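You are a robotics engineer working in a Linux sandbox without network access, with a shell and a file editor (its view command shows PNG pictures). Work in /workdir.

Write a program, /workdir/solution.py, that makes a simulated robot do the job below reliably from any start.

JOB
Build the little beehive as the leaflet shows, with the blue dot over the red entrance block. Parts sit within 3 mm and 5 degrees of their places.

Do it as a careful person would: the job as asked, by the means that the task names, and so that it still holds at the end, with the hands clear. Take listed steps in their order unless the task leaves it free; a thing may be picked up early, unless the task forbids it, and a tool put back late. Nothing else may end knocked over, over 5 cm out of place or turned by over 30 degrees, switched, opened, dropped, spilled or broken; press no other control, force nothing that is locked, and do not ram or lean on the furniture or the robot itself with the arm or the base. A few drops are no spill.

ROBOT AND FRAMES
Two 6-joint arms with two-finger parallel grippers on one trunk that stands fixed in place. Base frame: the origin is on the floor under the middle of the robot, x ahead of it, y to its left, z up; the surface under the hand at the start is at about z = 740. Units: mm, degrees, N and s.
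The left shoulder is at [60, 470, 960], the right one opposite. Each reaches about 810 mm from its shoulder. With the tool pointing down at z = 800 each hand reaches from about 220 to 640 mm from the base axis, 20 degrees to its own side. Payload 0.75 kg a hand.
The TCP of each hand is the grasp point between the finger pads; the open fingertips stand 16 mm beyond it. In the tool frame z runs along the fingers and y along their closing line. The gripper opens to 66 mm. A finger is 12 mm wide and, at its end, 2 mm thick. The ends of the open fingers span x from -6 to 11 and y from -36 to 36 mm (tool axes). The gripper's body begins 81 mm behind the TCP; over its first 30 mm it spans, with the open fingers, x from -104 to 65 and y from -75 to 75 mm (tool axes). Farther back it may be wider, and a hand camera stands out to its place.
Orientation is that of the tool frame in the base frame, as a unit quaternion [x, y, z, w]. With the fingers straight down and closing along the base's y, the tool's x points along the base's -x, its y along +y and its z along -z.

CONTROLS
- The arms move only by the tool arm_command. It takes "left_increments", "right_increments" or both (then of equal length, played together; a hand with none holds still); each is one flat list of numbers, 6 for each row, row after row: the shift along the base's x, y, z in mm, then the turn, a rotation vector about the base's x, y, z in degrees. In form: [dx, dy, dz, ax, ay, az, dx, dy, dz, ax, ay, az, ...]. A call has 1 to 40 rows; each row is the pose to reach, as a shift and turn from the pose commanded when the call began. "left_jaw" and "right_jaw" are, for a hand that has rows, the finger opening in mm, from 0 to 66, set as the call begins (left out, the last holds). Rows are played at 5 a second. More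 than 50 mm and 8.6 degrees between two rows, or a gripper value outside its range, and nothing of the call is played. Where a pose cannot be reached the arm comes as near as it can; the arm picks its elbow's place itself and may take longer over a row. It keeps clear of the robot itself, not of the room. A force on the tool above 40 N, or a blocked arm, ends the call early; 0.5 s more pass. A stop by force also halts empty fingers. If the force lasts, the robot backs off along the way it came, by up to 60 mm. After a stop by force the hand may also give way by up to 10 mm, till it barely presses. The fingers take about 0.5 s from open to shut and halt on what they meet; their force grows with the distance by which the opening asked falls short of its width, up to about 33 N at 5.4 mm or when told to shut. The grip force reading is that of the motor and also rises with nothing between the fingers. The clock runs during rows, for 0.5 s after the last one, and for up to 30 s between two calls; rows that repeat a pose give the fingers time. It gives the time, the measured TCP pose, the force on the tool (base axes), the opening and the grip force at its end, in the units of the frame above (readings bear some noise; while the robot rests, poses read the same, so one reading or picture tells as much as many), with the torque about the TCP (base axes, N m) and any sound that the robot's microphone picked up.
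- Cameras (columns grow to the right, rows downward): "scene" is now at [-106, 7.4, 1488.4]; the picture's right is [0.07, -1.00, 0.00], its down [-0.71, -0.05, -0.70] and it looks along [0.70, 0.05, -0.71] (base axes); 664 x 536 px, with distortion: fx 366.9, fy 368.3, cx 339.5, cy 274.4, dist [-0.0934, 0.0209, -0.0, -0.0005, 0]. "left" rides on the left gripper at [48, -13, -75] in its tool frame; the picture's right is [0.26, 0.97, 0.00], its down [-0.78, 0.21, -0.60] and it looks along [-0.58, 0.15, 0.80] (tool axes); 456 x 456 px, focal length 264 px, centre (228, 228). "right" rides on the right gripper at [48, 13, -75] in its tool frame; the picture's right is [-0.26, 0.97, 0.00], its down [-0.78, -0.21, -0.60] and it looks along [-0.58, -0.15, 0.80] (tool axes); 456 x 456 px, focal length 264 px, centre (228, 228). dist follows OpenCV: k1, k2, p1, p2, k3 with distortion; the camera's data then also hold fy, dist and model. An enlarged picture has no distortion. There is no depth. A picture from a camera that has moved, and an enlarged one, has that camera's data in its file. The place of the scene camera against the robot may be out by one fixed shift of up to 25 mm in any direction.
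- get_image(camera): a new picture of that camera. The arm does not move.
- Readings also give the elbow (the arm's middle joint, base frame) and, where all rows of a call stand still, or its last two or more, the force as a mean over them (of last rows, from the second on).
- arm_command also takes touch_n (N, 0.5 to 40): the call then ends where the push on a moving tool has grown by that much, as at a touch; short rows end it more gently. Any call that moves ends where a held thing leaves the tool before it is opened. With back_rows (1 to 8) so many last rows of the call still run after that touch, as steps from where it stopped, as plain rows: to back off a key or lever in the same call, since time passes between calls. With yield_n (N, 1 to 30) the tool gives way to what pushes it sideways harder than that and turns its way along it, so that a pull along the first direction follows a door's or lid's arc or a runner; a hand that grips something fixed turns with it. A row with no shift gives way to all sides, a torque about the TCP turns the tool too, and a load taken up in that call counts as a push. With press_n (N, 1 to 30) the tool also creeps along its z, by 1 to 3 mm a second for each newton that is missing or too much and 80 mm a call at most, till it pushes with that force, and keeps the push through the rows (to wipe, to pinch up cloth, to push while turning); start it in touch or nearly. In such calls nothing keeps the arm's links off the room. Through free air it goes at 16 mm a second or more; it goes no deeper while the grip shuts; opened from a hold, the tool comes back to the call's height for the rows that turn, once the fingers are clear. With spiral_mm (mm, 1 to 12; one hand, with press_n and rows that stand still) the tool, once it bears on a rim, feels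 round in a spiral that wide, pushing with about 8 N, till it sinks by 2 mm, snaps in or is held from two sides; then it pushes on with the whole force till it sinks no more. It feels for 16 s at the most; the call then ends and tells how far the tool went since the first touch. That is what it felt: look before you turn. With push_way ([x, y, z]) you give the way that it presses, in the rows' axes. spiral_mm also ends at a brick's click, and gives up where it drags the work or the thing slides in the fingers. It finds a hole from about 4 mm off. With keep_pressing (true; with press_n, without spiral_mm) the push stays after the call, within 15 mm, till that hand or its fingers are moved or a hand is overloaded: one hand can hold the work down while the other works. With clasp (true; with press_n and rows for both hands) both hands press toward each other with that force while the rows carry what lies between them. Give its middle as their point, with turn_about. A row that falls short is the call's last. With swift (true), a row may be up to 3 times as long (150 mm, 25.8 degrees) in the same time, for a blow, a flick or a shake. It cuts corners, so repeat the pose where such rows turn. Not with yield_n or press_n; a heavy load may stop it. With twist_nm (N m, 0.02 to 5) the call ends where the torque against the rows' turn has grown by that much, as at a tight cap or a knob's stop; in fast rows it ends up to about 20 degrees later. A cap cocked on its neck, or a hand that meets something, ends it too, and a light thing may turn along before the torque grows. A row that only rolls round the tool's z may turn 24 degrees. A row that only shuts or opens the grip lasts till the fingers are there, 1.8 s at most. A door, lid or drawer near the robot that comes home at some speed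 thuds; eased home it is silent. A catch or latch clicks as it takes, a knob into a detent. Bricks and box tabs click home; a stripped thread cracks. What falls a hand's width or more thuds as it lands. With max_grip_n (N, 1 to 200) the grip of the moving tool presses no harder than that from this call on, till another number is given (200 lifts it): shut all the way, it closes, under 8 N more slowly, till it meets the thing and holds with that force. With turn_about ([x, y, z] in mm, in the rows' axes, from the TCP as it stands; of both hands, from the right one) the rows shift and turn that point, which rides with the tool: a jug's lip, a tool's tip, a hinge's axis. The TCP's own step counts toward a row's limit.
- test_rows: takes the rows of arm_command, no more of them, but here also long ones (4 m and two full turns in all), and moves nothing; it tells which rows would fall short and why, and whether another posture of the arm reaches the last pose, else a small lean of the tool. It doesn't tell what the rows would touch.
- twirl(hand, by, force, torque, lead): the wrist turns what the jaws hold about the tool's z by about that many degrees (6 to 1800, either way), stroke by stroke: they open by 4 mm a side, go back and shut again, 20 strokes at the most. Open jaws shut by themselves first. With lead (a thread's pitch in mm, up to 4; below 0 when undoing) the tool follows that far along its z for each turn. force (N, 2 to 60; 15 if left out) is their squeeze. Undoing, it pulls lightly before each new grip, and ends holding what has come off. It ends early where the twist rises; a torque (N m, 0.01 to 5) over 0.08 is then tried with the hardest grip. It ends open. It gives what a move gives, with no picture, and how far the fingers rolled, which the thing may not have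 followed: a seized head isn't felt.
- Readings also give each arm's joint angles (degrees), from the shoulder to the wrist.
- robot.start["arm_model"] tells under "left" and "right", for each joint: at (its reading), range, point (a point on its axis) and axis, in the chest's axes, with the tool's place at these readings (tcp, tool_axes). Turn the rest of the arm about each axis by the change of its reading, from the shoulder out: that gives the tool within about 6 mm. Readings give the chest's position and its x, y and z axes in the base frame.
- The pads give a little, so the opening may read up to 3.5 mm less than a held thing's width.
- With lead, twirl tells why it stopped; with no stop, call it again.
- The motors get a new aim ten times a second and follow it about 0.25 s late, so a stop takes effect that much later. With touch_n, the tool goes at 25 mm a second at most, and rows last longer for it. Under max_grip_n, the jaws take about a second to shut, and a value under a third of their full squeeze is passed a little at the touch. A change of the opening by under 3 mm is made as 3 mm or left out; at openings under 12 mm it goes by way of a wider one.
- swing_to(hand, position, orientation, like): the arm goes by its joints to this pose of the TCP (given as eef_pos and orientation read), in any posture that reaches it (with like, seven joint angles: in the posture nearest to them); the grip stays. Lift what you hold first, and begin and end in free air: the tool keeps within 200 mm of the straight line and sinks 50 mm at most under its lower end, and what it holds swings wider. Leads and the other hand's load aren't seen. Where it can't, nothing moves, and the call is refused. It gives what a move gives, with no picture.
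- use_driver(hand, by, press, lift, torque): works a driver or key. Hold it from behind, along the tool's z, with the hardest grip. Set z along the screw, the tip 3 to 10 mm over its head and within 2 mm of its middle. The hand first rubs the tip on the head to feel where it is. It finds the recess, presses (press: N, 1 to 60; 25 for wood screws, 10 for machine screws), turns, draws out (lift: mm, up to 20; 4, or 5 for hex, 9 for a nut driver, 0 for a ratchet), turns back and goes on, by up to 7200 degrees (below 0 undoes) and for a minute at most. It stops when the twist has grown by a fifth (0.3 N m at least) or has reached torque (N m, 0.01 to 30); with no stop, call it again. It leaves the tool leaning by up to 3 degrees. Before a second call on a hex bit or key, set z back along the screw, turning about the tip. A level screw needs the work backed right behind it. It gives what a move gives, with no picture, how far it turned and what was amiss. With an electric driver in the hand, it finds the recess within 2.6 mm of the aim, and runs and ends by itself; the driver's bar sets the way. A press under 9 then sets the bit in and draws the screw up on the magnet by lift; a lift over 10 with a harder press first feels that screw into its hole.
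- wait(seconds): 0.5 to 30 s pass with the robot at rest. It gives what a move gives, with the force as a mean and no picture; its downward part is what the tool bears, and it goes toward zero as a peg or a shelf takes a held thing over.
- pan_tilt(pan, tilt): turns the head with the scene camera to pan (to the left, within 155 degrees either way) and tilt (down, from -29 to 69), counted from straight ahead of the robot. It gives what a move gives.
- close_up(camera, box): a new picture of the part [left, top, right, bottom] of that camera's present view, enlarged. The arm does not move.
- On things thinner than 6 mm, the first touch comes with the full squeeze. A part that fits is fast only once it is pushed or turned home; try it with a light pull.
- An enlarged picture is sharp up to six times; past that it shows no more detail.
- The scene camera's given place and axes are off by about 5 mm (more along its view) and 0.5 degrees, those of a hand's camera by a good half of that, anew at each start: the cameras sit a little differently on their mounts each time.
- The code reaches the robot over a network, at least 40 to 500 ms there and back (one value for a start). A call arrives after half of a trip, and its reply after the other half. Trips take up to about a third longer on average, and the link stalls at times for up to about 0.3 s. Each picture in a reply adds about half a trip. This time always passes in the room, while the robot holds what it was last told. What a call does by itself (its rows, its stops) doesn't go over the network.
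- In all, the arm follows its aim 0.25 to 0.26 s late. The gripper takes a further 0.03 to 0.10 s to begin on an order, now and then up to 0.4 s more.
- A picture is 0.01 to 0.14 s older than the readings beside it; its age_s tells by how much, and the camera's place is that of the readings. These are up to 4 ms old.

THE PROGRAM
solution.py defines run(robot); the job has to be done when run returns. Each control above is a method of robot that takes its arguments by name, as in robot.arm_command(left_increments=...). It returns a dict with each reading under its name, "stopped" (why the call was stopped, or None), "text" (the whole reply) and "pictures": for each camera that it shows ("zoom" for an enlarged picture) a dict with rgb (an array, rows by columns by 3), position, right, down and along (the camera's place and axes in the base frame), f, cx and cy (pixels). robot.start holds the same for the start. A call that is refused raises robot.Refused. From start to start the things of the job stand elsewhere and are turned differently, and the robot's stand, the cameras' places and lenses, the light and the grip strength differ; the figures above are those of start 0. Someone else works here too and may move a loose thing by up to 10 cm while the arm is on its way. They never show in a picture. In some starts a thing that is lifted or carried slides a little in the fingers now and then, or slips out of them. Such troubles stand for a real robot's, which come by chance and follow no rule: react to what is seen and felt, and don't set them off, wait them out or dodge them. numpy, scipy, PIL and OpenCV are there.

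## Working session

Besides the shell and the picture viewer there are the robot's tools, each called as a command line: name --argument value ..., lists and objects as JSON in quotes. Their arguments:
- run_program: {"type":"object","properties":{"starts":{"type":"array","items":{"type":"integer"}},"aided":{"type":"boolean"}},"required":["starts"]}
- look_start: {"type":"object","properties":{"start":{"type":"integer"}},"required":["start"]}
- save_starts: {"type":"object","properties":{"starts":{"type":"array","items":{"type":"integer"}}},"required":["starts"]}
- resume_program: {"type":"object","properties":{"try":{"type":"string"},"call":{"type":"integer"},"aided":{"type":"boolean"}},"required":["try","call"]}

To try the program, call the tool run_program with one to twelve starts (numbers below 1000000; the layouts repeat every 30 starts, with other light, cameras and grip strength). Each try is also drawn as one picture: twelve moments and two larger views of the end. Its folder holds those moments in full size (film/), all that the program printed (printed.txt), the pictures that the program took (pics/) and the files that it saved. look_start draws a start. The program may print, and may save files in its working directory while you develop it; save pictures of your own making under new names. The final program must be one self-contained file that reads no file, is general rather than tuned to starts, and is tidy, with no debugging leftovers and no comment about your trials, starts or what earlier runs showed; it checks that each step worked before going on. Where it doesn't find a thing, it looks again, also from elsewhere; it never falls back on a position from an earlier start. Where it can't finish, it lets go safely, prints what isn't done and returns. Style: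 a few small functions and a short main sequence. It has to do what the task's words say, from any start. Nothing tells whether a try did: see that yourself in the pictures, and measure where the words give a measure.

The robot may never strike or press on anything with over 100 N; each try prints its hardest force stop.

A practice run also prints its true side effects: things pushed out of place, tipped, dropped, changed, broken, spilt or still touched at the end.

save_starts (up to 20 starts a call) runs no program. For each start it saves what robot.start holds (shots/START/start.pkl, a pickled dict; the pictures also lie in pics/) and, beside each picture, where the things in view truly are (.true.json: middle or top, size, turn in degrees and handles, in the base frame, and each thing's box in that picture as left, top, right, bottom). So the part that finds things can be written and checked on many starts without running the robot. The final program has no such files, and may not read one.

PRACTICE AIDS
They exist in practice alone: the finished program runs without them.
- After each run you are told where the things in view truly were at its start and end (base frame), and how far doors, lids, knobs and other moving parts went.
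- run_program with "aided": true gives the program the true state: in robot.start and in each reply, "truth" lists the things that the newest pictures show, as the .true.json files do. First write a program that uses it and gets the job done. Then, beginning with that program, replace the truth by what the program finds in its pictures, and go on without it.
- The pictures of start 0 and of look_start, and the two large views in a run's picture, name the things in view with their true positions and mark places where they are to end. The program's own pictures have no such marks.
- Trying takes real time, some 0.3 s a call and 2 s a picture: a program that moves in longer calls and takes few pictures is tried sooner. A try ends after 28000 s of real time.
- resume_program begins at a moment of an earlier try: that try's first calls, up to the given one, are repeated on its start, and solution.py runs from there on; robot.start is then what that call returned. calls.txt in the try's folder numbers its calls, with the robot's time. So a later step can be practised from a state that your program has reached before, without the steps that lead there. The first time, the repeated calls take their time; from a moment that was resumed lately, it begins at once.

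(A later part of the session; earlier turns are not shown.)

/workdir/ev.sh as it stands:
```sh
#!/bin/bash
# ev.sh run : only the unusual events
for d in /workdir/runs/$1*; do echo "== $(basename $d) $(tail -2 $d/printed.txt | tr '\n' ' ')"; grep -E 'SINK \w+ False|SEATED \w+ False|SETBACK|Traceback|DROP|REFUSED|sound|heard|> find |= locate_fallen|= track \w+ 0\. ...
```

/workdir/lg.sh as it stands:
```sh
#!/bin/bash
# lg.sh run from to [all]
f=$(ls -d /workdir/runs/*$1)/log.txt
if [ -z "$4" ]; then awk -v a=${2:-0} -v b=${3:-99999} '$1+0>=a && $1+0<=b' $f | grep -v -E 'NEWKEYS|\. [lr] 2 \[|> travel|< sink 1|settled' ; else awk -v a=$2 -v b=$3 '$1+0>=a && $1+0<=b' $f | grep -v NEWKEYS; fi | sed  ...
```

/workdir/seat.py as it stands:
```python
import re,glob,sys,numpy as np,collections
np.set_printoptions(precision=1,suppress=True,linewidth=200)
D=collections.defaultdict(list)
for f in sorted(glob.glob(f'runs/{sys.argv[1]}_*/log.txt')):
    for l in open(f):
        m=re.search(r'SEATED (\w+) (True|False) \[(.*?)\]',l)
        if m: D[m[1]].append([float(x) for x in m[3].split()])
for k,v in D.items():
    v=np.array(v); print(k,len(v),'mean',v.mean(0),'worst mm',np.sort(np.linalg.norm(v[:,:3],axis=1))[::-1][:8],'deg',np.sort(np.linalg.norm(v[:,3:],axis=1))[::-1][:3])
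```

run_program --starts '[99,103,94,96,106,107,112,115,98,101,104,91]' --aided true

```text
start 99: the program ran to its end; ended at 1328 s after 581 calls; force stops 0; side effects: none; picture: runs/016_start99/film.png
truly, at the start (base frame, mm): hive floor middle [452.0, 141.0, 766.0], turned -179.0 degrees; entrance block middle [253.0, 49.0, 748.0], turned 67.0 degrees; hive box middle [579.0, 440.0, 795.0], turned 167.0 degrees; queen screen middle [437.0, -233.0, 813.0], turned -85.0 degrees; bee feeder middle [279.0, -370.0, 797.0], turned 91.0 degrees; comb frame middle [418.0, -30.0, 803.0], turned -85.0 degrees; comb frame middle [422.0, -70.0, 803.0], turned -85.0 degrees; comb frame middle [425.0, -110.0, 803.0], turned -85.0 degrees; comb frame middle [429.0, -150.0, 803.0], turned -85.0 degrees; comb frame middle [433.0, -190.0, 803.0], turned -85.0 degrees; cover board middle [257.0, -120.0, 754.0], turned -92.0 degrees; hive roof middle [327.0, 411.0, 778.0], turned -101.0 degrees; comb rack middle [427.0, -130.0, 755.0], turned -85.0 degrees; beehive leaflet middle [731.0, 71.0, 873.0], turned -90.0 degrees
truly, at the end (base frame, mm): hive floor middle [452.0, 141.0, 766.0], turned -179.0 degrees; hive box middle [453.0, 130.0, 835.0], turned -179.0 degrees; comb frame middle [533.0, 131.0, 837.0], turned -179.0 degrees; comb frame middle [422.0, 129.0, 837.0], turned 1.0 degrees; cover board middle [454.0, 129.0, 899.0], turned 1.0 degrees; hive roof middle [454.0, 129.0, 913.0], turned -179.0 degrees
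The hive is built.
calls 581 time 1327.5 cpu 262

start 103: the program ran to its end; ended at 1309 s after 533 calls; force stops 0; side effects: none; picture: runs/016_start103/film.png
truly, at the start (base frame, mm): hive floor middle [462.0, 234.0, 766.0], turned -100.0 degrees; entrance block middle [299.0, 305.0, 748.0], turned 93.0 degrees; hive box middle [552.0, 524.0, 795.0], turned -96.0 degrees; queen screen middle [441.0, -133.0, 813.0], turned -99.0 degrees; bee feeder middle [535.0, -239.0, 797.0], turned -124.0 degrees; comb frame middle [473.0, 68.0, 803.0], turned -99.0 degrees; comb frame middle [466.0, 29.0, 803.0], turned -99.0 degrees; comb frame middle [460.0, -11.0, 803.0], turned -99.0 degrees; comb frame middle [454.0, -50.0, 803.0], turned -99.0 degrees; comb frame middle [448.0, -90.0, 803.0], turned -99.0 degrees; cover board middle [272.0, -19.0, 754.0], turned -104.0 degrees; hive roof middle [376.0, 581.0, 778.0], turned 84.0 degrees; comb rack middle [457.0, -30.0, 755.0], turned -99.0 degrees; beehive leaflet middle [728.0, 155.0, 873.0], turned -83.0 degrees
truly, at the end (base frame, mm): hive floor middle [462.0, 234.0, 766.0], turned -100.0 degrees; entrance block middle [416.0, 242.0, 772.0], turned -100.0 degrees; hive box middle [473.0, 231.0, 835.0], turned -100.0 degrees; comb frame middle [488.0, 310.0, 837.0], turned -100.0 degrees; comb frame middle [468.0, 200.0, 837.0], turned -101.0 degrees; comb frame middle [482.0, 282.0, 837.0], turned -100.0 degrees; comb frame middle [473.0, 226.0, 837.0], turned -101.0 degrees; cover board middle [473.0, 231.0, 899.0], turned -100.0 degrees; hive roof middle [472.0, 230.0, 913.0], turned 79.0 degrees
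The hive is built.
calls 533 time 1309.2 cpu 244

start 94: the program ran to its end; ended at 1385 s after 548 calls; force stops 0; side effects: none; picture: runs/016_start94/film.png
truly, at the start (base frame, mm): hive floor middle [438.0, 223.0, 766.0], turned -23.0 degrees; entrance block middle [259.0, 215.0, 748.0], turned -76.0 degrees; hive box middle [498.0, 492.0, 795.0], turned -86.0 degrees; queen screen middle [517.0, -166.0, 813.0], turned -81.0 degrees; bee feeder middle [337.0, -220.0, 797.0], turned 77.0 degrees; comb frame middle [487.0, 36.0, 803.0], turned -81.0 degrees; comb frame middle [493.0, -4.0, 803.0], turned -81.0 degrees; comb frame middle [499.0, -44.0, 803.0], turned -81.0 degrees; comb frame middle [505.0, -83.0, 803.0], turned -81.0 degrees; comb frame middle [511.0, -123.0, 803.0], turned -81.0 degrees; cover board middle [307.0, -31.0, 754.0], turned -89.0 degrees; hive roof middle [295.0, 514.0, 778.0], turned -87.0 degrees; comb rack middle [502.0, -63.0, 755.0], turned -81.0 degrees
truly, at the end (base frame, mm): hive floor middle [439.0, 223.0, 766.0], turned -24.0 degrees; entrance block middle [421.0, 180.0, 772.0], turned -24.0 degrees; hive box middle [444.0, 232.0, 835.0], turned -24.0 degrees; comb frame middle [370.0, 264.0, 837.0], turned 156.0 degrees; comb frame middle [473.0, 219.0, 837.0], turned 156.0 degrees; comb frame middle [396.0, 253.0, 837.0], turned -24.0 degrees; comb frame middle [448.0, 230.0, 837.0], turned -24.0 degrees; cover board middle [444.0, 231.0, 899.0], turned -24.0 degrees; hive roof middle [444.0, 232.0, 913.0], turned -24.0 degrees
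The hive is built.
calls 548 time 1384.9 cpu 250

start 96: the program ran to its end; ended at 1229 s after 576 calls; force stops 0; side effects: none; picture: runs/016_start96/film.png
truly, at the start (base frame, mm): hive floor middle [391.0, 134.0, 766.0], turned -154.0 degrees; entrance block middle [639.0, 177.0, 748.0], turned -56.0 degrees; hive box middle [599.0, 447.0, 795.0], turned -81.0 degrees; queen screen middle [559.0, -237.0, 813.0], turned -84.0 degrees; bee feeder middle [531.0, -382.0, 797.0], turned 106.0 degrees; comb frame middle [537.0, -34.0, 803.0], turned -84.0 degrees; comb frame middle [541.0, -74.0, 803.0], turned -84.0 degrees; comb frame middle [545.0, -114.0, 803.0], turned -84.0 degrees; comb frame middle [550.0, -154.0, 803.0], turned -84.0 degrees; comb frame middle [554.0, -193.0, 803.0], turned -84.0 degrees; cover board middle [355.0, -154.0, 754.0], turned -98.0 degrees; hive roof middle [387.0, 463.0, 778.0], turned -74.0 degrees; comb rack middle [548.0, -134.0, 755.0], turned -84.0 degrees
truly, at the end (base frame, mm): hive floor middle [391.0, 134.0, 766.0], turned -154.0 degrees; entrance block middle [370.0, 176.0, 772.0], turned 26.0 degrees; hive box middle [396.0, 124.0, 835.0], turned -154.0 degrees; comb frame middle [468.0, 158.0, 837.0], turned 26.0 degrees; cover board middle [396.0, 124.0, 899.0], turned -154.0 degrees; hive roof middle [397.0, 123.0, 913.0], turned -154.0 degrees
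The hive is built.
calls 576 time 1229.4 cpu 244

start 106: the program ran to its end; ended at 939 s after 441 calls; force stops 0; side effects: none; picture: runs/016_start106/film.png
truly, at the start (base frame, mm): hive floor middle [413.0, 16.0, 766.0], turned -178.0 degrees; entrance block middle [338.0, 161.0, 748.0], turned -31.0 degrees; hive box middle [493.0, 388.0, 795.0], turned -82.0 degrees; queen screen middle [525.0, -328.0, 813.0], turned -71.0 degrees; bee feeder middle [509.0, -470.0, 797.0], turned -21.0 degrees; comb frame middle [457.0, -136.0, 803.0], turned -71.0 degrees; comb frame middle [470.0, -173.0, 803.0], turned -71.0 degrees; comb frame middle [484.0, -211.0, 803.0], turned -71.0 degrees; comb frame middle [497.0, -249.0, 803.0], turned -71.0 degrees; comb frame middle [510.0, -287.0, 803.0], turned -71.0 degrees; cover board middle [298.0, -233.0, 754.0], turned -87.0 degrees; hive roof middle [312.0, 333.0, 778.0], turned -87.0 degrees; comb rack middle [490.0, -230.0, 755.0], turned -71.0 degrees
truly, at the end (base frame, mm): hive floor middle [413.0, 16.0, 766.0], turned -178.0 degrees; entrance block middle [412.0, 62.0, 772.0], turned -178.0 degrees; hive box middle [414.0, 5.0, 835.0], turned -178.0 degrees; comb frame middle [494.0, 8.0, 837.0], turned 2.0 degrees; comb frame middle [382.0, 5.0, 837.0], turned 2.0 degrees; comb frame middle [467.0, 7.0, 837.0], turned 2.0 degrees; cover board middle [415.0, 6.0, 899.0], turned -178.0 degrees; hive roof middle [415.0, 5.0, 913.0], turned -178.0 degrees
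The hive is built.
calls 441 time 938.8 cpu 225

start 107: the program ran to its end; ended at 1388 s after 588 calls; force stops 0; side effects: none; picture: runs/016_start107/film.png
truly, at the start (base frame, mm): hive floor middle [419.0, 70.0, 766.0], turned -107.0 degrees; entrance block middle [273.0, 171.0, 748.0], turned -87.0 degrees; hive box middle [572.0, 401.0, 795.0], turned -156.0 degrees; queen screen middle [555.0, -343.0, 813.0], turned -73.0 degrees; bee feeder middle [288.0, -442.0, 797.0], turned 172.0 degrees; comb frame middle [497.0, -147.0, 803.0], turned -73.0 degrees; comb frame middle [509.0, -186.0, 803.0], turned -73.0 degrees; comb frame middle [520.0, -224.0, 803.0], turned -73.0 degrees; comb frame middle [531.0, -262.0, 803.0], turned -73.0 degrees; comb frame middle [543.0, -301.0, 803.0], turned -73.0 degrees; cover board middle [342.0, -194.0, 754.0], turned -93.0 degrees; hive roof middle [318.0, 369.0, 778.0], turned -91.0 degrees; comb rack middle [526.0, -243.0, 755.0], turned -73.0 degrees; beehive leaflet middle [747.0, -19.0, 873.0], turned -94.0 degrees
truly, at the end (base frame, mm): hive floor middle [420.0, 70.0, 766.0], turned -107.0 degrees; entrance block middle [375.0, 84.0, 772.0], turned 73.0 degrees; hive box middle [430.0, 67.0, 835.0], turned -107.0 degrees; cover board middle [430.0, 67.0, 899.0], turned -107.0 degrees; hive roof middle [431.0, 66.0, 913.0], turned 73.0 degrees
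The hive is built.
calls 588 time 1388.0 cpu 343

start 112: the program ran to its end; ended at 1535 s after 649 calls; force stops 0; side effects: none; picture: runs/016_start112/film.png
truly, at the start (base frame, mm): hive floor middle [491.0, 66.0, 766.0], turned -96.0 degrees; entrance block middle [343.0, 109.0, 748.0], turned 44.0 degrees; hive box middle [734.0, 382.0, 795.0], turned -169.0 degrees; queen screen middle [565.0, -322.0, 813.0], turned -93.0 degrees; bee feeder middle [389.0, -380.0, 797.0], turned -176.0 degrees; comb frame middle [576.0, -118.0, 803.0], turned -93.0 degrees; comb frame middle [574.0, -158.0, 803.0], turned -93.0 degrees; comb frame middle [572.0, -198.0, 803.0], turned -93.0 degrees; comb frame middle [570.0, -238.0, 803.0], turned -93.0 degrees; comb frame middle [568.0, -278.0, 803.0], turned -93.0 degrees; cover board middle [388.0, -188.0, 754.0], turned -111.0 degrees; hive roof middle [466.0, 355.0, 778.0], turned -86.0 degrees; comb rack middle [571.0, -218.0, 755.0], turned -93.0 degrees
truly, at the end (base frame, mm): hive floor middle [492.0, 65.0, 766.0], turned -95.0 degrees; entrance block middle [445.0, 69.0, 772.0], turned -96.0 degrees; hive box middle [502.0, 63.0, 835.0], turned -95.0 degrees; cover board middle [503.0, 63.0, 899.0], turned -95.0 degrees; hive roof middle [503.0, 63.0, 913.0], turned -95.0 degrees
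The hive is built.
calls 649 time 1534.8 cpu 258

start 115: the program ran to its end; ended at 1500 s after 606 calls; force stops 0; side effects: none; picture: runs/016_start115/film.png
truly, at the start (base frame, mm): hive floor middle [506.0, 74.0, 766.0], turned -97.0 degrees; entrance block middle [363.0, 96.0, 748.0], turned -96.0 degrees; hive box middle [675.0, 398.0, 795.0], turned -98.0 degrees; queen screen middle [519.0, -294.0, 813.0], turned -97.0 degrees; bee feeder middle [347.0, -363.0, 797.0], turned -78.0 degrees; comb frame middle [545.0, -92.0, 803.0], turned -97.0 degrees; comb frame middle [540.0, -132.0, 803.0], turned -97.0 degrees; comb frame middle [535.0, -171.0, 803.0], turned -97.0 degrees; comb frame middle [530.0, -211.0, 803.0], turned -97.0 degrees; comb frame middle [525.0, -251.0, 803.0], turned -97.0 degrees; cover board middle [379.0, -156.0, 754.0], turned -96.0 degrees; hive roof middle [454.0, 353.0, 778.0], turned 80.0 degrees; comb rack middle [532.0, -191.0, 755.0], turned -97.0 degrees; beehive leaflet middle [745.0, 9.0, 873.0], turned -95.0 degrees
truly, at the end (base frame, mm): hive floor middle [506.0, 74.0, 766.0], turned -97.0 degrees; entrance block middle [460.0, 79.0, 772.0], turned -97.0 degrees; hive box middle [517.0, 73.0, 835.0], turned -97.0 degrees; comb frame middle [526.0, 153.0, 837.0], turned 84.0 degrees; comb frame middle [514.0, 40.0, 837.0], turned 83.0 degrees; cover board middle [517.0, 73.0, 899.0], turned -97.0 degrees; hive roof middle [517.0, 74.0, 913.0], turned 83.0 degrees
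The hive is built.
calls 606 time 1500.3 cpu 336

start 98: the program ran to its end; ended at 1652 s after 633 calls; force stops 0; side effects: none; picture: runs/016_start98/film.png
truly, at the start (base frame, mm): hive floor middle [447.0, 111.0, 766.0], turned -83.0 degrees; entrance block middle [286.0, 30.0, 748.0], turned -73.0 degrees; hive box middle [499.0, 400.0, 795.0], turned -83.0 degrees; queen screen middle [583.0, -273.0, 813.0], turned -68.0 degrees; bee feeder middle [560.0, -393.0, 797.0], turned 85.0 degrees; comb frame middle [508.0, -84.0, 803.0], turned -68.0 degrees; comb frame middle [523.0, -121.0, 803.0], turned -68.0 degrees; comb frame middle [538.0, -158.0, 803.0], turned -68.0 degrees; comb frame middle [552.0, -195.0, 803.0], turned -68.0 degrees; comb frame middle [567.0, -232.0, 803.0], turned -68.0 degrees; cover board middle [366.0, -195.0, 754.0], turned -77.0 degrees; hive roof middle [323.0, 365.0, 778.0], turned -79.0 degrees; comb rack middle [545.0, -176.0, 755.0], turned -68.0 degrees; beehive leaflet middle [736.0, 112.0, 873.0], turned -83.0 degrees
truly, at the end (base frame, mm): hive floor middle [447.0, 111.0, 766.0], turned -83.0 degrees; entrance block middle [401.0, 105.0, 772.0], turned 97.0 degrees; hive box middle [456.0, 113.0, 835.0], turned -83.0 degrees; comb frame middle [458.0, 108.0, 837.0], turned 97.0 degrees; cover board middle [457.0, 112.0, 899.0], turned -83.0 degrees; hive roof middle [457.0, 113.0, 913.0], turned 97.0 degrees
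The hive is built.
calls 633 time 1651.8 cpu 257

start 101: the program ran to its end; ended at 1525 s after 561 calls; force stops 0; side effects: none; picture: runs/016_start101/film.png
truly, at the start (base frame, mm): hive floor middle [483.0, 154.0, 766.0], turned 2.0 degrees; entrance block middle [306.0, 245.0, 748.0], turned 43.0 degrees; hive box middle [526.0, 436.0, 795.0], turned -89.0 degrees; queen screen middle [489.0, -178.0, 813.0], turned -93.0 degrees; bee feeder middle [619.0, -249.0, 797.0], turned -62.0 degrees; comb frame middle [500.0, 25.0, 803.0], turned -93.0 degrees; comb frame middle [498.0, -15.0, 803.0], turned -93.0 degrees; comb frame middle [496.0, -55.0, 803.0], turned -93.0 degrees; comb frame middle [493.0, -95.0, 803.0], turned -93.0 degrees; comb frame middle [491.0, -135.0, 803.0], turned -93.0 degrees; cover board middle [334.0, -97.0, 754.0], turned -91.0 degrees; hive roof middle [340.0, 436.0, 778.0], turned -86.0 degrees; comb rack middle [494.0, -75.0, 755.0], turned -93.0 degrees
truly, at the end (base frame, mm): hive floor middle [483.0, 154.0, 766.0], turned 1.0 degrees; entrance block middle [485.0, 107.0, 772.0], turned -179.0 degrees; hive box middle [484.0, 165.0, 835.0], turned 1.0 degrees; comb frame middle [404.0, 164.0, 837.0], turned -179.0 degrees; comb frame middle [488.0, 165.0, 837.0], turned 1.0 degrees; cover board middle [485.0, 164.0, 899.0], turned 1.0 degrees; hive roof middle [484.0, 165.0, 913.0], turned -179.0 degrees
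The hive is built.
calls 561 time 1524.5 cpu 256

start 104: the program ran to its end; ended at 1399 s after 604 calls; force stops 0; side effects: none; picture: runs/016_start104/film.png
truly, at the start (base frame, mm): hive floor middle [371.0, 113.0, 766.0], turned -95.0 degrees; entrance block middle [535.0, 205.0, 748.0], turned -27.0 degrees; hive box middle [513.0, 372.0, 795.0], turned -96.0 degrees; queen screen middle [465.0, -301.0, 813.0], turned -88.0 degrees; bee feeder middle [318.0, -346.0, 797.0], turned 12.0 degrees; comb frame middle [456.0, -97.0, 803.0], turned -88.0 degrees; comb frame middle [458.0, -137.0, 803.0], turned -88.0 degrees; comb frame middle [460.0, -177.0, 803.0], turned -88.0 degrees; comb frame middle [461.0, -217.0, 803.0], turned -88.0 degrees; comb frame middle [463.0, -257.0, 803.0], turned -88.0 degrees; cover board middle [300.0, -150.0, 754.0], turned -98.0 degrees; hive roof middle [332.0, 421.0, 778.0], turned -92.0 degrees; comb rack middle [461.0, -197.0, 755.0], turned -88.0 degrees; beehive leaflet middle [716.0, 37.0, 873.0], turned -89.0 degrees
truly, at the end (base frame, mm): hive floor middle [371.0, 112.0, 766.0], turned -95.0 degrees; entrance block middle [324.0, 117.0, 772.0], turned 85.0 degrees; hive box middle [382.0, 111.0, 835.0], turned -95.0 degrees; comb frame middle [387.0, 190.0, 837.0], turned 85.0 degrees; comb frame middle [379.0, 78.0, 837.0], turned 85.0 degrees; cover board middle [382.0, 111.0, 899.0], turned -95.0 degrees; hive roof middle [381.0, 111.0, 913.0], turned 85.0 degrees
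The hive is built.
calls 604 time 1398.8 cpu 279

start 91: the program ran to its end; ended at 981 s after 480 calls; force stops 0; side effects: none; picture: runs/016_start91/film.png
truly, at the start (base frame, mm): hive floor middle [426.0, 24.0, 766.0], turned -177.0 degrees; entrance block middle [253.0, 40.0, 748.0], turned 88.0 degrees; hive box middle [616.0, 345.0, 795.0], turned 168.0 degrees; queen screen middle [462.0, -383.0, 813.0], turned -91.0 degrees; bee feeder middle [441.0, -469.0, 797.0], turned 61.0 degrees; comb frame middle [467.0, -179.0, 803.0], turned -91.0 degrees; comb frame middle [466.0, -219.0, 803.0], turned -91.0 degrees; comb frame middle [465.0, -259.0, 803.0], turned -91.0 degrees; comb frame middle [464.0, -299.0, 803.0], turned -91.0 degrees; comb frame middle [463.0, -339.0, 803.0], turned -91.0 degrees; cover board middle [295.0, -244.0, 754.0], turned -88.0 degrees; hive roof middle [363.0, 340.0, 778.0], turned -88.0 degrees; comb rack middle [465.0, -279.0, 755.0], turned -91.0 degrees; beehive leaflet middle [676.0, -89.0, 873.0], turned -95.0 degrees
truly, at the end (base frame, mm): hive floor middle [427.0, 24.0, 766.0], turned -177.0 degrees; hive box middle [429.0, 14.0, 835.0], turned -177.0 degrees; comb frame middle [508.0, 19.0, 837.0], turned 3.0 degrees; cover board middle [429.0, 14.0, 899.0], turned -176.0 degrees; hive roof middle [429.0, 13.0, 913.0], turned -177.0 degrees
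The hive is built.
calls 480 time 981.4 cpu 232
```

```bash
cd /workdir; ./ev.sh 016 170 14; python seat.py 016
```

```text
== 016_start101 The hive is built. calls 561 time 1524.5 cpu 256 
== 016_start103 The hive is built. calls 533 time 1309.2 cpu 244 
== 016_start104 The hive is built. calls 604 time 1398.8 cpu 279 
 38 154 = track block 0.01 [0.0, 0.02] [535.5 201.5 739.9] [-0. 0. 153.8] d [-0. 0. 0. -0. -0. -0.] TRUE d=[5.5 -72.5 0.4] yaw -27.0 tilt 0 z [740.0, 755.0]
 38 154 SETBACK Setback: the block is not where it was.
 44 166 > find block
 544 1279 SINK board False [0. 0.] from [-0.2 0. 9.4 0. 0.1 -0.1] to [-1. -0.1 5.3 0.1 0.5 0.1]
== 016_start106 The hive is built. calls 441 time 938.8 cpu 225 
== 016_start107 The hive is built. calls 588 time 1388.0 cpu 343 
 261 596 SETBACK Setback: the right arm: stopped in row 10 (right hand): the held thing left the tool; the commanded pose is now the measured one.
 272 629 > find frame
 273 629 = locate_fallen frame 0.76 [0.77] [478. -179.2 751.1] [-0. 0.1 -72.7] d [-1.5 -26.2 0.6 0.1 0.6 0.6] TRUE d=[3. -14.7 0.9] yaw -73.0 tilt 0 z [752.0, 854.0]
 280 656 = locate_fallen frame 0.76 [0.78, 0.68, 0.77] [477.7 -179.2 751.8] [0. -0.2 -72.6] d [-0.1 -0.3 0.7 0. -0.2 0.1] TRUE d=[3.4 -14.9 0.2] yaw -73.0 tilt 0 z [752.0
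== 016_start112 The hive is built. calls 649 time 1534.8 cpu 258 
 58 186 SINK block False [0. 0.] from [0.5 0. 19.7 0.2 -0.2 0.1] to [-1. -0.2 14.6 -0. 0.1 -0.1]
 152 362 SETBACK Setback: the right hand missed the screen.
 174 414 SETBACK Setback: the right hand missed the screen.
== 016_start115 The hive is built. calls 606 time 1500.3 cpu 336 
 503 1266 . r 23 [127.6 232.1 149.9 0.4 1.1 2.9] at [381.2, -180.5, 922.5] F [2.4, 2.1, 1.1] op 0.0 24.3 stopped in row 9 (right hand): the held thing left the tool; the 
 503 1266 NEWKEYS {'heard': 'thud', 'stopped in row 9 (right hand)': 'the held thing left the tool; the commanded pose is now the measured one'}
 503 1266 SETBACK Setback: the right arm: stopped in row 9 (right hand): the held thing left the tool; the commanded pose is now the measured one.
 507 1275 > find board
 508 1275 = locate_fallen board 0.67 [0.67] [365.9 -200.5 740.6] [0.1 -0.1 -100.7] d [-32.7 20.7 -0.7 1.5 1.7 173.6] TRUE d=[-9.9 1.5 -0.6] yaw -101.0 tilt 0 z [740.0, 76
 515 1303 = locate_fallen board 0.85 [0.89, 0.89, 0.72] [366.4 -200.7 739.9] [0. -0.1 -100.8] d [0.1 0.5 -0.7 -0.1 -0. -0.] TRUE d=[-10.4 1.7 0.1] yaw -101.0 tilt 0 z [74
 545 1388 SINK board False [0. 0.] from [0.8 0.3 10.1 -0. -0.2 -0.] to [-0.5 1.1 4.1 0.3 0.2 -0.1]
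== 016_start91 The hive is built. calls 480 time 981.4 cpu 232 
 172 389 SINK feeder False [0. 0.] from [-0.2 -1.4 129.1 3.2 -2. -0.1] to [0.8 1. 124.3 3. -1.9 0.]
 385 807 SINK frame False [0. 0.] from [0.1 -0.6 29.6 -0.4 0.3 0.2] to [-0.4 -1.3 5.8 -0.3 0. -0.2]
== 016_start94 The hive is built. calls 548 time 1384.9 cpu 250 
== 016_start96 The hive is built. calls 576 time 1229.4 cpu 244 
 195 449 SINK feeder False [0. 0.] from [0.4 0.7 129.7 5.3 -5.9 0.] to [1.2 0.9 124.8 5.2 -5.5 0.1]
 264 581 SINK frame False [0. 0.] from [-0.9 0.1 29.9 0. 0.1 -0.2] to [0.9 -1.2 24.2 -0.1 -0.1 0.1]
== 016_start98 The hive is built. calls 633 time 1651.8 cpu 257 
== 016_start99 The hive is built. calls 581 time 1327.5 cpu 262 
block 12 mean [-0.2  0.1 -0.4 -0.1  0.  -0. ] worst mm [1.4 1.4 1.3 1.3 1.1 1.1 1.  1. ] deg [2.3 2.2 1.3]
box 12 mean [ 0.1  0.2 -0.   0.   0.  -0. ] worst mm [0.9 0.8 0.8 0.5 0.5 0.4 0.4 0.3] deg [0.3 0.3 0.3]
screen 12 mean [-0.1 -0.3  0.3  0.   0.1  0. ] worst mm [1.5 1.1 0.9 0.8 0.8 0.7 0.6 0.6] deg [1.2 0.8 0.7]
feeder 12 mean [ 0.1  0.2  0.  -0.  -0.1  0. ] worst mm [1.8 1.4 1.1 1.  1.  1.  0.8 0.8] deg [1.  0.5 0.5]
frame 60 mean [-0.  -0.2  0.2 -0.  -0.1 -0. ] worst mm [1.7 1.6 1.4 1.4 1.3 1.2 1.2 1.2] deg [1.1 1.  0.8]
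board 12 mean [-0.2  0.   0.2 -0.2 -0.  -0. ] worst mm [1.1 1.  1.  0.9 0.9 0.9 0.9 0.7] deg [0.5 0.4 0.4]
roof 12 mean [ 0.   0.3 -0.6 -0.1 -0.   0. ] worst mm [1.9 1.3 1.3 1.2 1.2 1.1 1.  0.9] deg [0.5 0.4 0.4]
```

View /workdir/runs/016_start99/film.png

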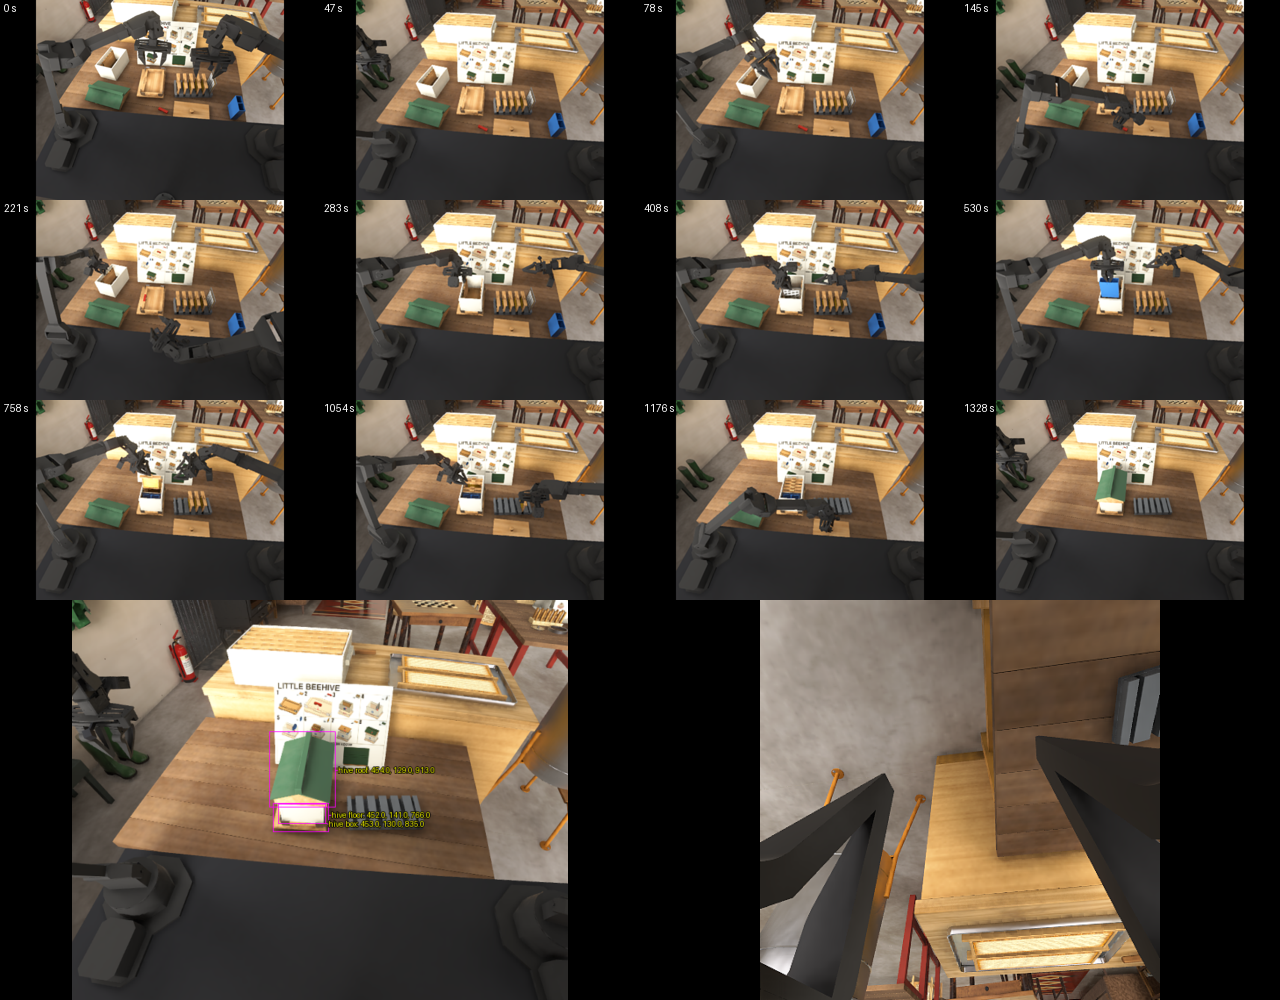

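```bash
cd /workdir && ./lg.sh 016_start112 135 205 all | cut -c1-220
```

```text
 135 322 . l 3 [3.7 -0.6 13.1 -1.1 -1. -0.1] {'left_jaw': 25.2} at [440.3, 69.0, 888.0] F [-0.6, 0.1, -3.6] op 25.8 0.1 
 136 324 . l 9 [1.8 11.8 60.2 -0.9 -1.1 0.4] at [441.2, 77.6, 944.5] F [0.8, -0.1, -5.0] op 25.8 0.0 
 139 324 = track floor 0.73 [0.75, 0.7, 0.73] [517. 47.5 740.4] [-0.2 0.1 -95.6] d [-0.2 -0. 0. 0. -0. 0.] TRUE d=[-15.6 16.5 -6.2] yaw -95.0 tilt 0 z [740.0, 792.0]
 139 324 = track box 0.78 [0.73, 0.75, 0.82] [517.5 46.8 780.] [0. 0.1 -95.6] d [-0. -0. 0. -0. -0. 0.] TRUE d=[-14.2 16.3 0.] yaw -96.0 tilt 0 z [780.0, 890.0]
 139 324 < place cpu 5.3
 139 324 SEATED box True [0.7 0.3 -0.1 0.2 0. -0.] TRUE d=[-14.2 16.3 0.] yaw -96.0 tilt 0 z [780.0, 890.0]
 139 324 > review
 140 324 > choose_plan screen
 140 324 < choose_plan P(5.3 V(right 1.2 G(5,[0. -49. 92.],tilt 20,side 0)) [340. 0. 878.5] [0. 0. 0.]V(left 1.6 G(5,[0. 0. 112.],tilt -40,side 0)) [512.6 -3. 763.9] [-0. -0.1 84.4]) cpu 4.2
 140 324 > pick screen V(right 1.2 G(5,[0. -49. 92.],tilt 20,side 0))
 140 324 > close_on right screen G(5,[0. -49. 92.],tilt 20,side 0) 23.00
 141 340 . r 40 [-16. -89.1 -54.4 -29.2 -102. 108.8] at [495.0, -207.5, 950.6] F [9.5, 3.6, -1.1] op 65.9 0.0 
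 142 348 . r 40 [-2. -101.4 -12.8 -53. -44.4 150.4] at [492.3, -309.3, 940.6] F [6.8, 1.8, -1.8] op 65.9 0.1 
 143 350 . r 6 [0.6 -2.8 -48.8 -2.9 0.4 4.2] at [492.7, -311.5, 902.2] F [1.6, -0.3, 3.4] op 65.9 0.1 
 144 352 . r 3 [2.5 -1. 6.2 0.3 -0.7 -0.1] {'right_jaw': 23.0} at [492.0, -311.1, 901.4] F [0.7, 1.5, -0.8] op 22.6 0.0 
 146 352 = track rack 0.60 [0.48, 0.67] [585.5 -235.4 739.8] [0. -0.2 -93.] d [0. 0.4 0. -0. -0. 0.] TRUE d=[-14.5 17.3 0.2] yaw -93.0 tilt 0 z [740.0, 770.0]
 146 352 = track screen 0.52 [0.69, 0.34] [578.8 -330.2 751.8] [-0.3 1.2 -92.8] d [-2.7 -1.6 0. -1.1 0.1 0.3] TRUE d=[-14. 9.5 -0.3] yaw -93.0 tilt 4 z [752.0, 875.0]
 147 356 . r 7 [11.4 -1.5 -31.8 -0.4 1.9 0.8] at [499.2, -312.9, 871.1] F [-7.9, -1.8, 0.5] op 22.6 0.0 
 148 357 . r 2 [2. 2.6 6.4 -0.1 -0.9 0.7] at [502.5, -312.1, 874.2] F [-5.9, -1.2, -1.1] op 22.6 0.1 
 148 357 settled [1.06, 0.21, -0.67, -0.03, -0.08, -0.16] q [22.5 18.7 104.1 -10.8 38.8 -146.3]
 150 357 = track rack 0.59 [0.45, 0.66] [585.6 -235.5 739.8] [0. -0.2 -93.1] d [0.1 0. 0. -0. -0. -0.] TRUE d=[-14.6 17.4 0.2] yaw -93.0 tilt 0 z [740.0, 770.0]
 150 357 = track screen 0.61 [0.64, 0.5] [579.3 -329.1 751.9] [-0.3 1.1 -93.] d [-1.3 0.3 0. -0. 0. -0.4] TRUE d=[-6.6 5.3 -0.4] yaw -93.0 tilt 8 z [752.0, 874.0]
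 151 361 . r 6 [7.8 -0.8 -25.8 -0. 0.5 -1.1] at [508.9, -310.0, 852.0] F [-9.7, -2.0, 3.0] op 22.6 0.0 
 151 361 settled [-0.91, -0.4, 0.42, 0.01, -0.16, -0.22] q [22.5 22.2 103.5 -11.7 36.1 -145.1]
 152 362 . r 3 [-2.2 2.2 2.6 0.1 -0.1 0.5] {'right_jaw': 0.0} at [509.2, -310.2, 852.0] F [-2.2, 0.2, -1.6] op 0.0 20.5 
 152 362 ! close_on Trouble('the right hand missed the screen')
 152 362 ! pick Trouble('the right hand missed the screen')
 152 362 SETBACK Setback: the right hand missed the screen.
 152 362 > recover
 153 364 . wait 
 154 365 . wait 
 154 365 > let_go left 31.80
 155 366 . l 3 [-3.2 -1.9 -8.5 0.5 0.6 -0.7] {'left_jaw': 31.8} at [441.3, 77.7, 945.6] F [-4.8, 4.2, -2.9] op 31.7 0.1 
 156 368 . l 9 [0. 13.1 60. -0.6 -0.8 0.3] at [440.2, 86.4, 997.1] F [0.6, -0.8, -4.1] op 31.7 0.1 
 156 368 > travel left
 157 374 . l 25 [-157.8 432.4 77.4 17.4 -11. -86.4] at [287.9, 518.1, 1095.3] F [7.0, -0.2, 3.6] op 31.7 0.1 
 157 374 > let_go right 14.00
 158 375 . r 3 [0.3 -0.2 0. 0.1 -0. 0.] {'right_jaw': 14.0} at [509.2, -310.1, 852.0] F [-1.4, 0.0, -0.6] op 14.1 0.1 
 159 378 . r 9 [-20.1 1.7 49.8 0.1 -0.1 0.5] at [494.3, -310.3, 898.6] F [8.2, 4.3, -2.6] op 14.1 0.1 
 159 378 > travel right
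 160 386 . r 40 [-185.6 -208.1 174.2 34.3 4.7 -160.2] at [311.9, -514.9, 1082.6] F [6.0, -0.7, 3.5] op 14.1 0.1 
 161 388 . r 6 [-22.6 -4.2 10.3 1.5 1.1 -12.6] at [288.3, -518.8, 1093.2] F [5.0, -1.0, 3.3] op 14.1 0.0 
 161 388 > review
 162 388 > choose_plan screen
 162 388 < choose_plan P(5.3 V(right 1.2 G(5,[0. -49. 92.],tilt 20,side 0)) [340. 0. 878.5] [0. 0. 0.]V(left 1.6 G(5,[0. 0. 112.],tilt -40,side 0)) [512.6 -2.9 763.9] [-0. -0.1 84.4]) cpu 4.0
 162 388 > pick screen V(right 1.2 G(5,[0. -49. 92.],tilt 20,side 0))
 162 388 > close_on right screen G(5,[0. -49. 92.],tilt 20,side 0) 23.00
 163 401 . r 40 [205.7 188.3 -179.4 -30.4 -2.9 161.] at [487.3, -334.9, 909.4] F [-7.2, -2.8, 1.1] op 14.1 0.2 
 164 403 . r 6 [3.9 23.2 -16.7 -3.1 -1.2 12.3] at [491.1, -312.5, 892.3] F [-8.2, -3.4, 1.5] op 14.1 0.2 
 165 404 . r 3 [-0.8 -2.5 2.1 0.3 -0. -0.6] {'right_jaw': 23.0} at [491.3, -312.4, 892.4] F [-1.4, -0.5, 0.7] op 23.0 0.1 
 167 404 = track rack 0.65 [0.62, 0.67] [586.9 -235.9 739.8] [0. -0.2 -92.5] d [0.4 1.4 -0. -0. 0. 0.6] TRUE d=[-14.9 17.9 0.2] yaw -92.0 tilt 0 z [740.0, 770.0]
 167 404 = track screen 0.63 [0.79, 0.44] [579.3 -331.7 752.7] [-1.8 2.7 -92.5] d [2.2 -2.2 0.8 -1.4 1.5 -0.1] TRUE d=[-3.1 8.6 -1.1] yaw -92.0 tilt 8 z [752.0, 874.0]
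 168 408 . r 6 [16.6 -6. -19.1 1.9 0.7 0.4] at [504.8, -316.8, 874.7] F [-9.8, -1.7, 1.2] op 23.0 0.1 
 168 408 settled [-0.91, -0.21, 0.76, -0.14, -0.04, 0.31] q [20.9 19. 103.3 -6.9 39.6 -150.2]
 170 408 = track rack 0.65 [0.58, 0.68] [586.9 -236. 739.8] [-0. -0.2 -92.5] d [0.1 0. 0. -0. -0. -0.] TRUE d=[-14.9 17.9 0.2] yaw -92.0 tilt 0 z [740.0, 770.0]
 170 408 = track screen 0.66 [0.78, 0.58] [582.8 -330.5 754.1] [2.3 5.3 -92.6] d [-1.2 3.5 1.2 4.1 2.6 -0.1] TRUE d=[-2.1 10.1 -2.3] yaw -92.0 tilt 8 z [752.0, 874.0]
 171 411 . r 6 [0.4 -4.5 -26.2 2.2 -3.7 -0.6] at [510.2, -318.9, 854.5] F [1.6, 1.5, 2.9] op 23.0 0.1 
 172 412 . r 2 [-1.1 2.3 2.9 -0.2 -0.6 1.1] at [509.9, -319.3, 853.7] F [4.0, 1.9, 1.9] op 23.0 0.0 
 173 413 . r 2 [-1.3 0.3 -1. 0.4 0.3 -0.5] at [508.2, -319.8, 851.8] F [5.6, 1.7, 0.0] op 23.0 0.2 
 173 413 settled [-0.34, 0.49, 0.27, 0.08, 0.0, 0.13] q [19.9 20. 108.4 -7. 28.6 -149.7]
 174 414 . r 3 [2.3 0.3 1.9 0.1 -0.4 0.] {'right_jaw': 0.0} at [508.2, -318.3, 852.2] F [2.2, 1.7, 1.0] op 0.0 23.9 
 174 414 ! close_on Trouble('the right hand missed the screen')
 174 414 ! pick Trouble('the right hand missed the screen')
 174 414 SETBACK Setback: the right hand missed the screen.
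 174 414 > recover
 175 415 . wait 
 176 417 . wait 
 176 417 > let_go right 14.00
 177 418 . r 3 [-0. 1.5 0.4 0.1 -0. 0.4] {'right_jaw': 14.0} at [508.8, -319.5, 852.2] F [-0.6, 0.8, 0.2] op 14.1 0.0 
 178 420 . r 9 [-22.3 -3.1 47.8 -0.2 -0.1 0.5] at [490.1, -322.1, 896.9] F [8.8, 3.4, -2.6] op 14.1 0.1 
 178 420 > travel right
 179 429 . r 40 [-179.7 -196.2 179.1 38.7 10.7 -158.7] at [309.9, -514.2, 1079.7] F [0.4, 1.0, -3.9] op 14.1 0.0 
 180 431 . r 6 [-22.7 -4.4 11.4 1.3 1.5 -12.6] at [287.3, -519.0, 1091.5] F [-1.0, 0.4, -6.0] op 14.1 0.1 
 180 431 > review
 181 431 > choose_plan screen
 181 431 < choose_plan P(5.6 V(right 1.5 G(5,[0. -49. 92.],tilt 20,side 0)) [340. 0. 878.5] [0. 0. 0.]V(left 1.6 G(5,[0. 0. 112.],tilt -40,side 0)) [512.6 -3. 763.9] [-0. -0.1 84.4]) cpu 3.8
 181 431 > pick screen V(right 1.5 G(5,[0. -49. 92.],tilt 20,side 0))
 181 431 > close_on right screen G(5,[0. -49. 92.],tilt 20,side 0) 23.00
 182 444 . r 40 [198.3 178.6 -186.8 -33.5 -7.9 160.1] at [484.4, -343.4, 909.5] F [1.5, 0.5, 3.8] op 14.1 0.0 
 183 446 . r 6 [4.2 21.6 -15.5 -3.4 -2.2 12.1] at [489.5, -321.7, 894.6] F [1.6, -0.2, 3.5] op 14.1 0.1 
 184 447 . r 3 [3. -1. 6.2 0.5 -0.7 -0.6] {'right_jaw': 23.0} at [489.6, -321.7, 894.1] F [2.7, 0.9, -0.4] op 23.0 0.0 
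 186 447 = track rack 0.68 [0.68, 0.67] [587.2 -236. 739.8] [-0. -0.2 -92.4] d [0. 0.3 0. -0. -0. 0.1] TRUE d=[-15.2 17.9 0.2] yaw -92.0 tilt 0 z [740.0, 770.0]
 186 447 = track screen 0.63 [0.75, 0.49] [584.2 -330.4 754.2] [2.1 5.4 -92.5] d [-0.1 1.4 0.3 0.6 0. 0.1] TRUE d=[-0.7 10. -2.4] yaw -92.0 tilt 8 z [752.0, 874.0]
 187 450 . r 6 [15.2 -0.4 -23.5 0.5 0. -0.2] at [501.2, -321.4, 872.4] F [-8.6, -1.6, 1.1] op 23.0 0.0 
 187 450 settled [-0.72, 0.55, 0.27, 0.03, -0.25, -0.1] q [19.9 16.7 108.7 -5.8 32. -151.3]
 189 450 = track rack 0.61 [0.48, 0.68] [587.2 -236. 739.8] [-0. -0.2 -92.4] d [0. 0. -0. -0. -0. -0.] TRUE d=[-15.2 18. 0.2] yaw -92.0 tilt 0 z [740.0, 770.0]
 189 450 = track screen 0.67 [0.75, 0.68] [581.7 -327.4 756.6] [-3.4 9.3 -92.6] d [-3.1 -2.8 2.1 -5.6 4. -0.2] TRUE d=[-3.8 11.5 -4.1] yaw -92.0 tilt 8 z [752.0, 874.0]
 190 454 . r 6 [15.3 -4. -13.2 4. 5.2 0.5] at [516.8, -324.9, 858.3] F [-9.9, -2.1, 0.4] op 23.0 0.1 
 191 455 . r 2 [-0.2 4.4 5.3 0.1 -0.5 0.1] at [518.2, -324.5, 860.7] F [-0.3, -0.6, 0.2] op 23.0 0.1 
 192 456 . r 2 [-2.7 -2.9 -0.1 -0.1 -0.2 0.2] at [518.0, -324.4, 859.9] F [9.2, 3.1, -1.3] op 23.0 0.0 
 192 456 settled [0.92, -0.36, -0.22, 0.09, 0.09, 0.27] q [16.2 21.6 102.7 5.9 36.3 -162.6]
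 193 457 . r 3 [1.5 0.5 -2.3 0.1 0.3 -0.4] {'right_jaw': 0.0} at [518.1, -327.6, 859.6] F [-0.4, -2.2, 0.7] op 4.2 30.1 
 194 459 . r 9 [1.4 -2.9 45. -0.4 -0.7 -0.] at [516.6, -330.4, 894.0] F [0.1, -0.6, -6.6] op 4.0 30.1 
 195 461 . r 3 [0.7 4.9 3.4 0.3 -0.7 1.1] at [517.5, -325.2, 897.3] F [-0.5, -0.4, -6.7] op 4.0 29.6 
 195 461 settled [-0.93, -2.03, 0.88, 0.11, -0.14, -0.27] q [16.2 17.9 100.2 4.7 42.8 -161.9]
 195 461 > hand_over screen V(left 1.6 G(5,[0. 0. 112.],tilt -40,side 0))
 196 470 . r 40 [-76.7 154.7 92.2 41.5 36.5 -127.1] at [445.2, -170.7, 999.8] F [-8.3, -6.6, -3.9] op 4.0 29.7 
 197 478 . r 36 [-120.4 135.7 -18.8 16.8 50.6 -121.4] at [326.7, -35.6, 980.6] F [-6.8, -10.3, -3.5] op 4.0 29.8 
 199 478 = track screen 0.77 [0.49, 0.92] [342.9 16.3 876.2] [3.5 -0.4 0.1] d [3.3 16. -2.9 3.6 -0.3 -0.2] TRUE d=[-14.5 16.4 0.4] yaw 0.0 tilt 3 z [873.0, 1003.0]
 199 478 > close_on left screen G(5,[0. 0. 112.],tilt -40,side 0) 23.00
 200 485 . l 27 [43.5 -466. -54.1 -29.7 -28.8 -83.5] at [328.5, 58.2, 1034.2] F [-4.7, 4.9, -1.8] op 31.7 0.1 
 201 486 . l 3 [0.9 3.9 2.9 -0.1 -0.1 0.5] {'left_jaw': 23.0} at [328.3, 58.3, 1034.2] F [-1.2, -0.8, -1.6] op 22.7 0.0 
 203 486 = track screen 0.86 [0.79, 0.92] [342.9 16.3 876.4] [3.5 -0.4 0.2] d [-0. 0. 0.2 -0. 0. 0.1] TRUE d=[-14.5 16.4 0.3] yaw 0.0 tilt 3 z [873.0, 1002.0]
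 204 489 . l 6 [-1.1 -20.8 -14.8 -0.7 0.3 0.7] at [329.0, 42.2, 1021.8] F [-5.3, 6.4, -1.4] op 22.7 0.0 
 204 489 settled [1.24, 0.93, 0.51, 0.29, 0.32, -0.35] q [-48.6 9.8 93.4 -32.1 49.7 52.1]
```

```bash
cd /workdir && cat ov.py; python ov.py 016_start112 146 150 167 170
```

```text
exec(open('/workdir/dv.py').read())
def snap_world(s,P):
    w=World(); B=[w.add(n,T,None) for n,T in s['solids']]; V=[]
    for n,T in s['views']:
        v=View(load(P[n]),w.add('eye',T)); v.n=n; V.append(v)
    return w,V
if __name__=='__main__':
    run=glob.glob('/workdir/runs/*'+sys.argv[1])[0]; S=pickle.load(open(run+'/snaps.pkl','rb')); P=pics_of(sys.argv[1]); ims=[]
    for n in sys.argv[2:]:
        raw=n.endswith('r'); s=min(S,key=lambda s:abs(s['n']-int(n.rstrip('r')))); w,V=snap_world(s,P)
        E=[] if raw else edges_of(w,V,[b for b in w.solids if b.shape.materials[0]!=ROBOT or 'finger' in b.name])
        for v in V:
            im=overlay(v,E); im=cv2.resize(im,None,fx=456/len(im),fy=456/len(im),interpolation=cv2.INTER_AREA)[:456]
            cv2.putText(im,str(v.n),(4,16),0,.5,(255,255,0),1,cv2.LINE_AA); ims.append(im)
    rows=[[]]
    for i in ims:
        if sum(c.shape[1] for c in rows[-1])+i.shape[1]>1600: rows.append([])
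        rows[-1].append(i)
    rows=[np.hstack(r) for r in rows]; W=max(r.shape[1] for r in rows)
    Image.fromarray(np.vstack([np.pad(r,((0,0),(0,W-r.shape[1]),(0,0))) for r in rows])).save('/workdir/pics/a.png')
```

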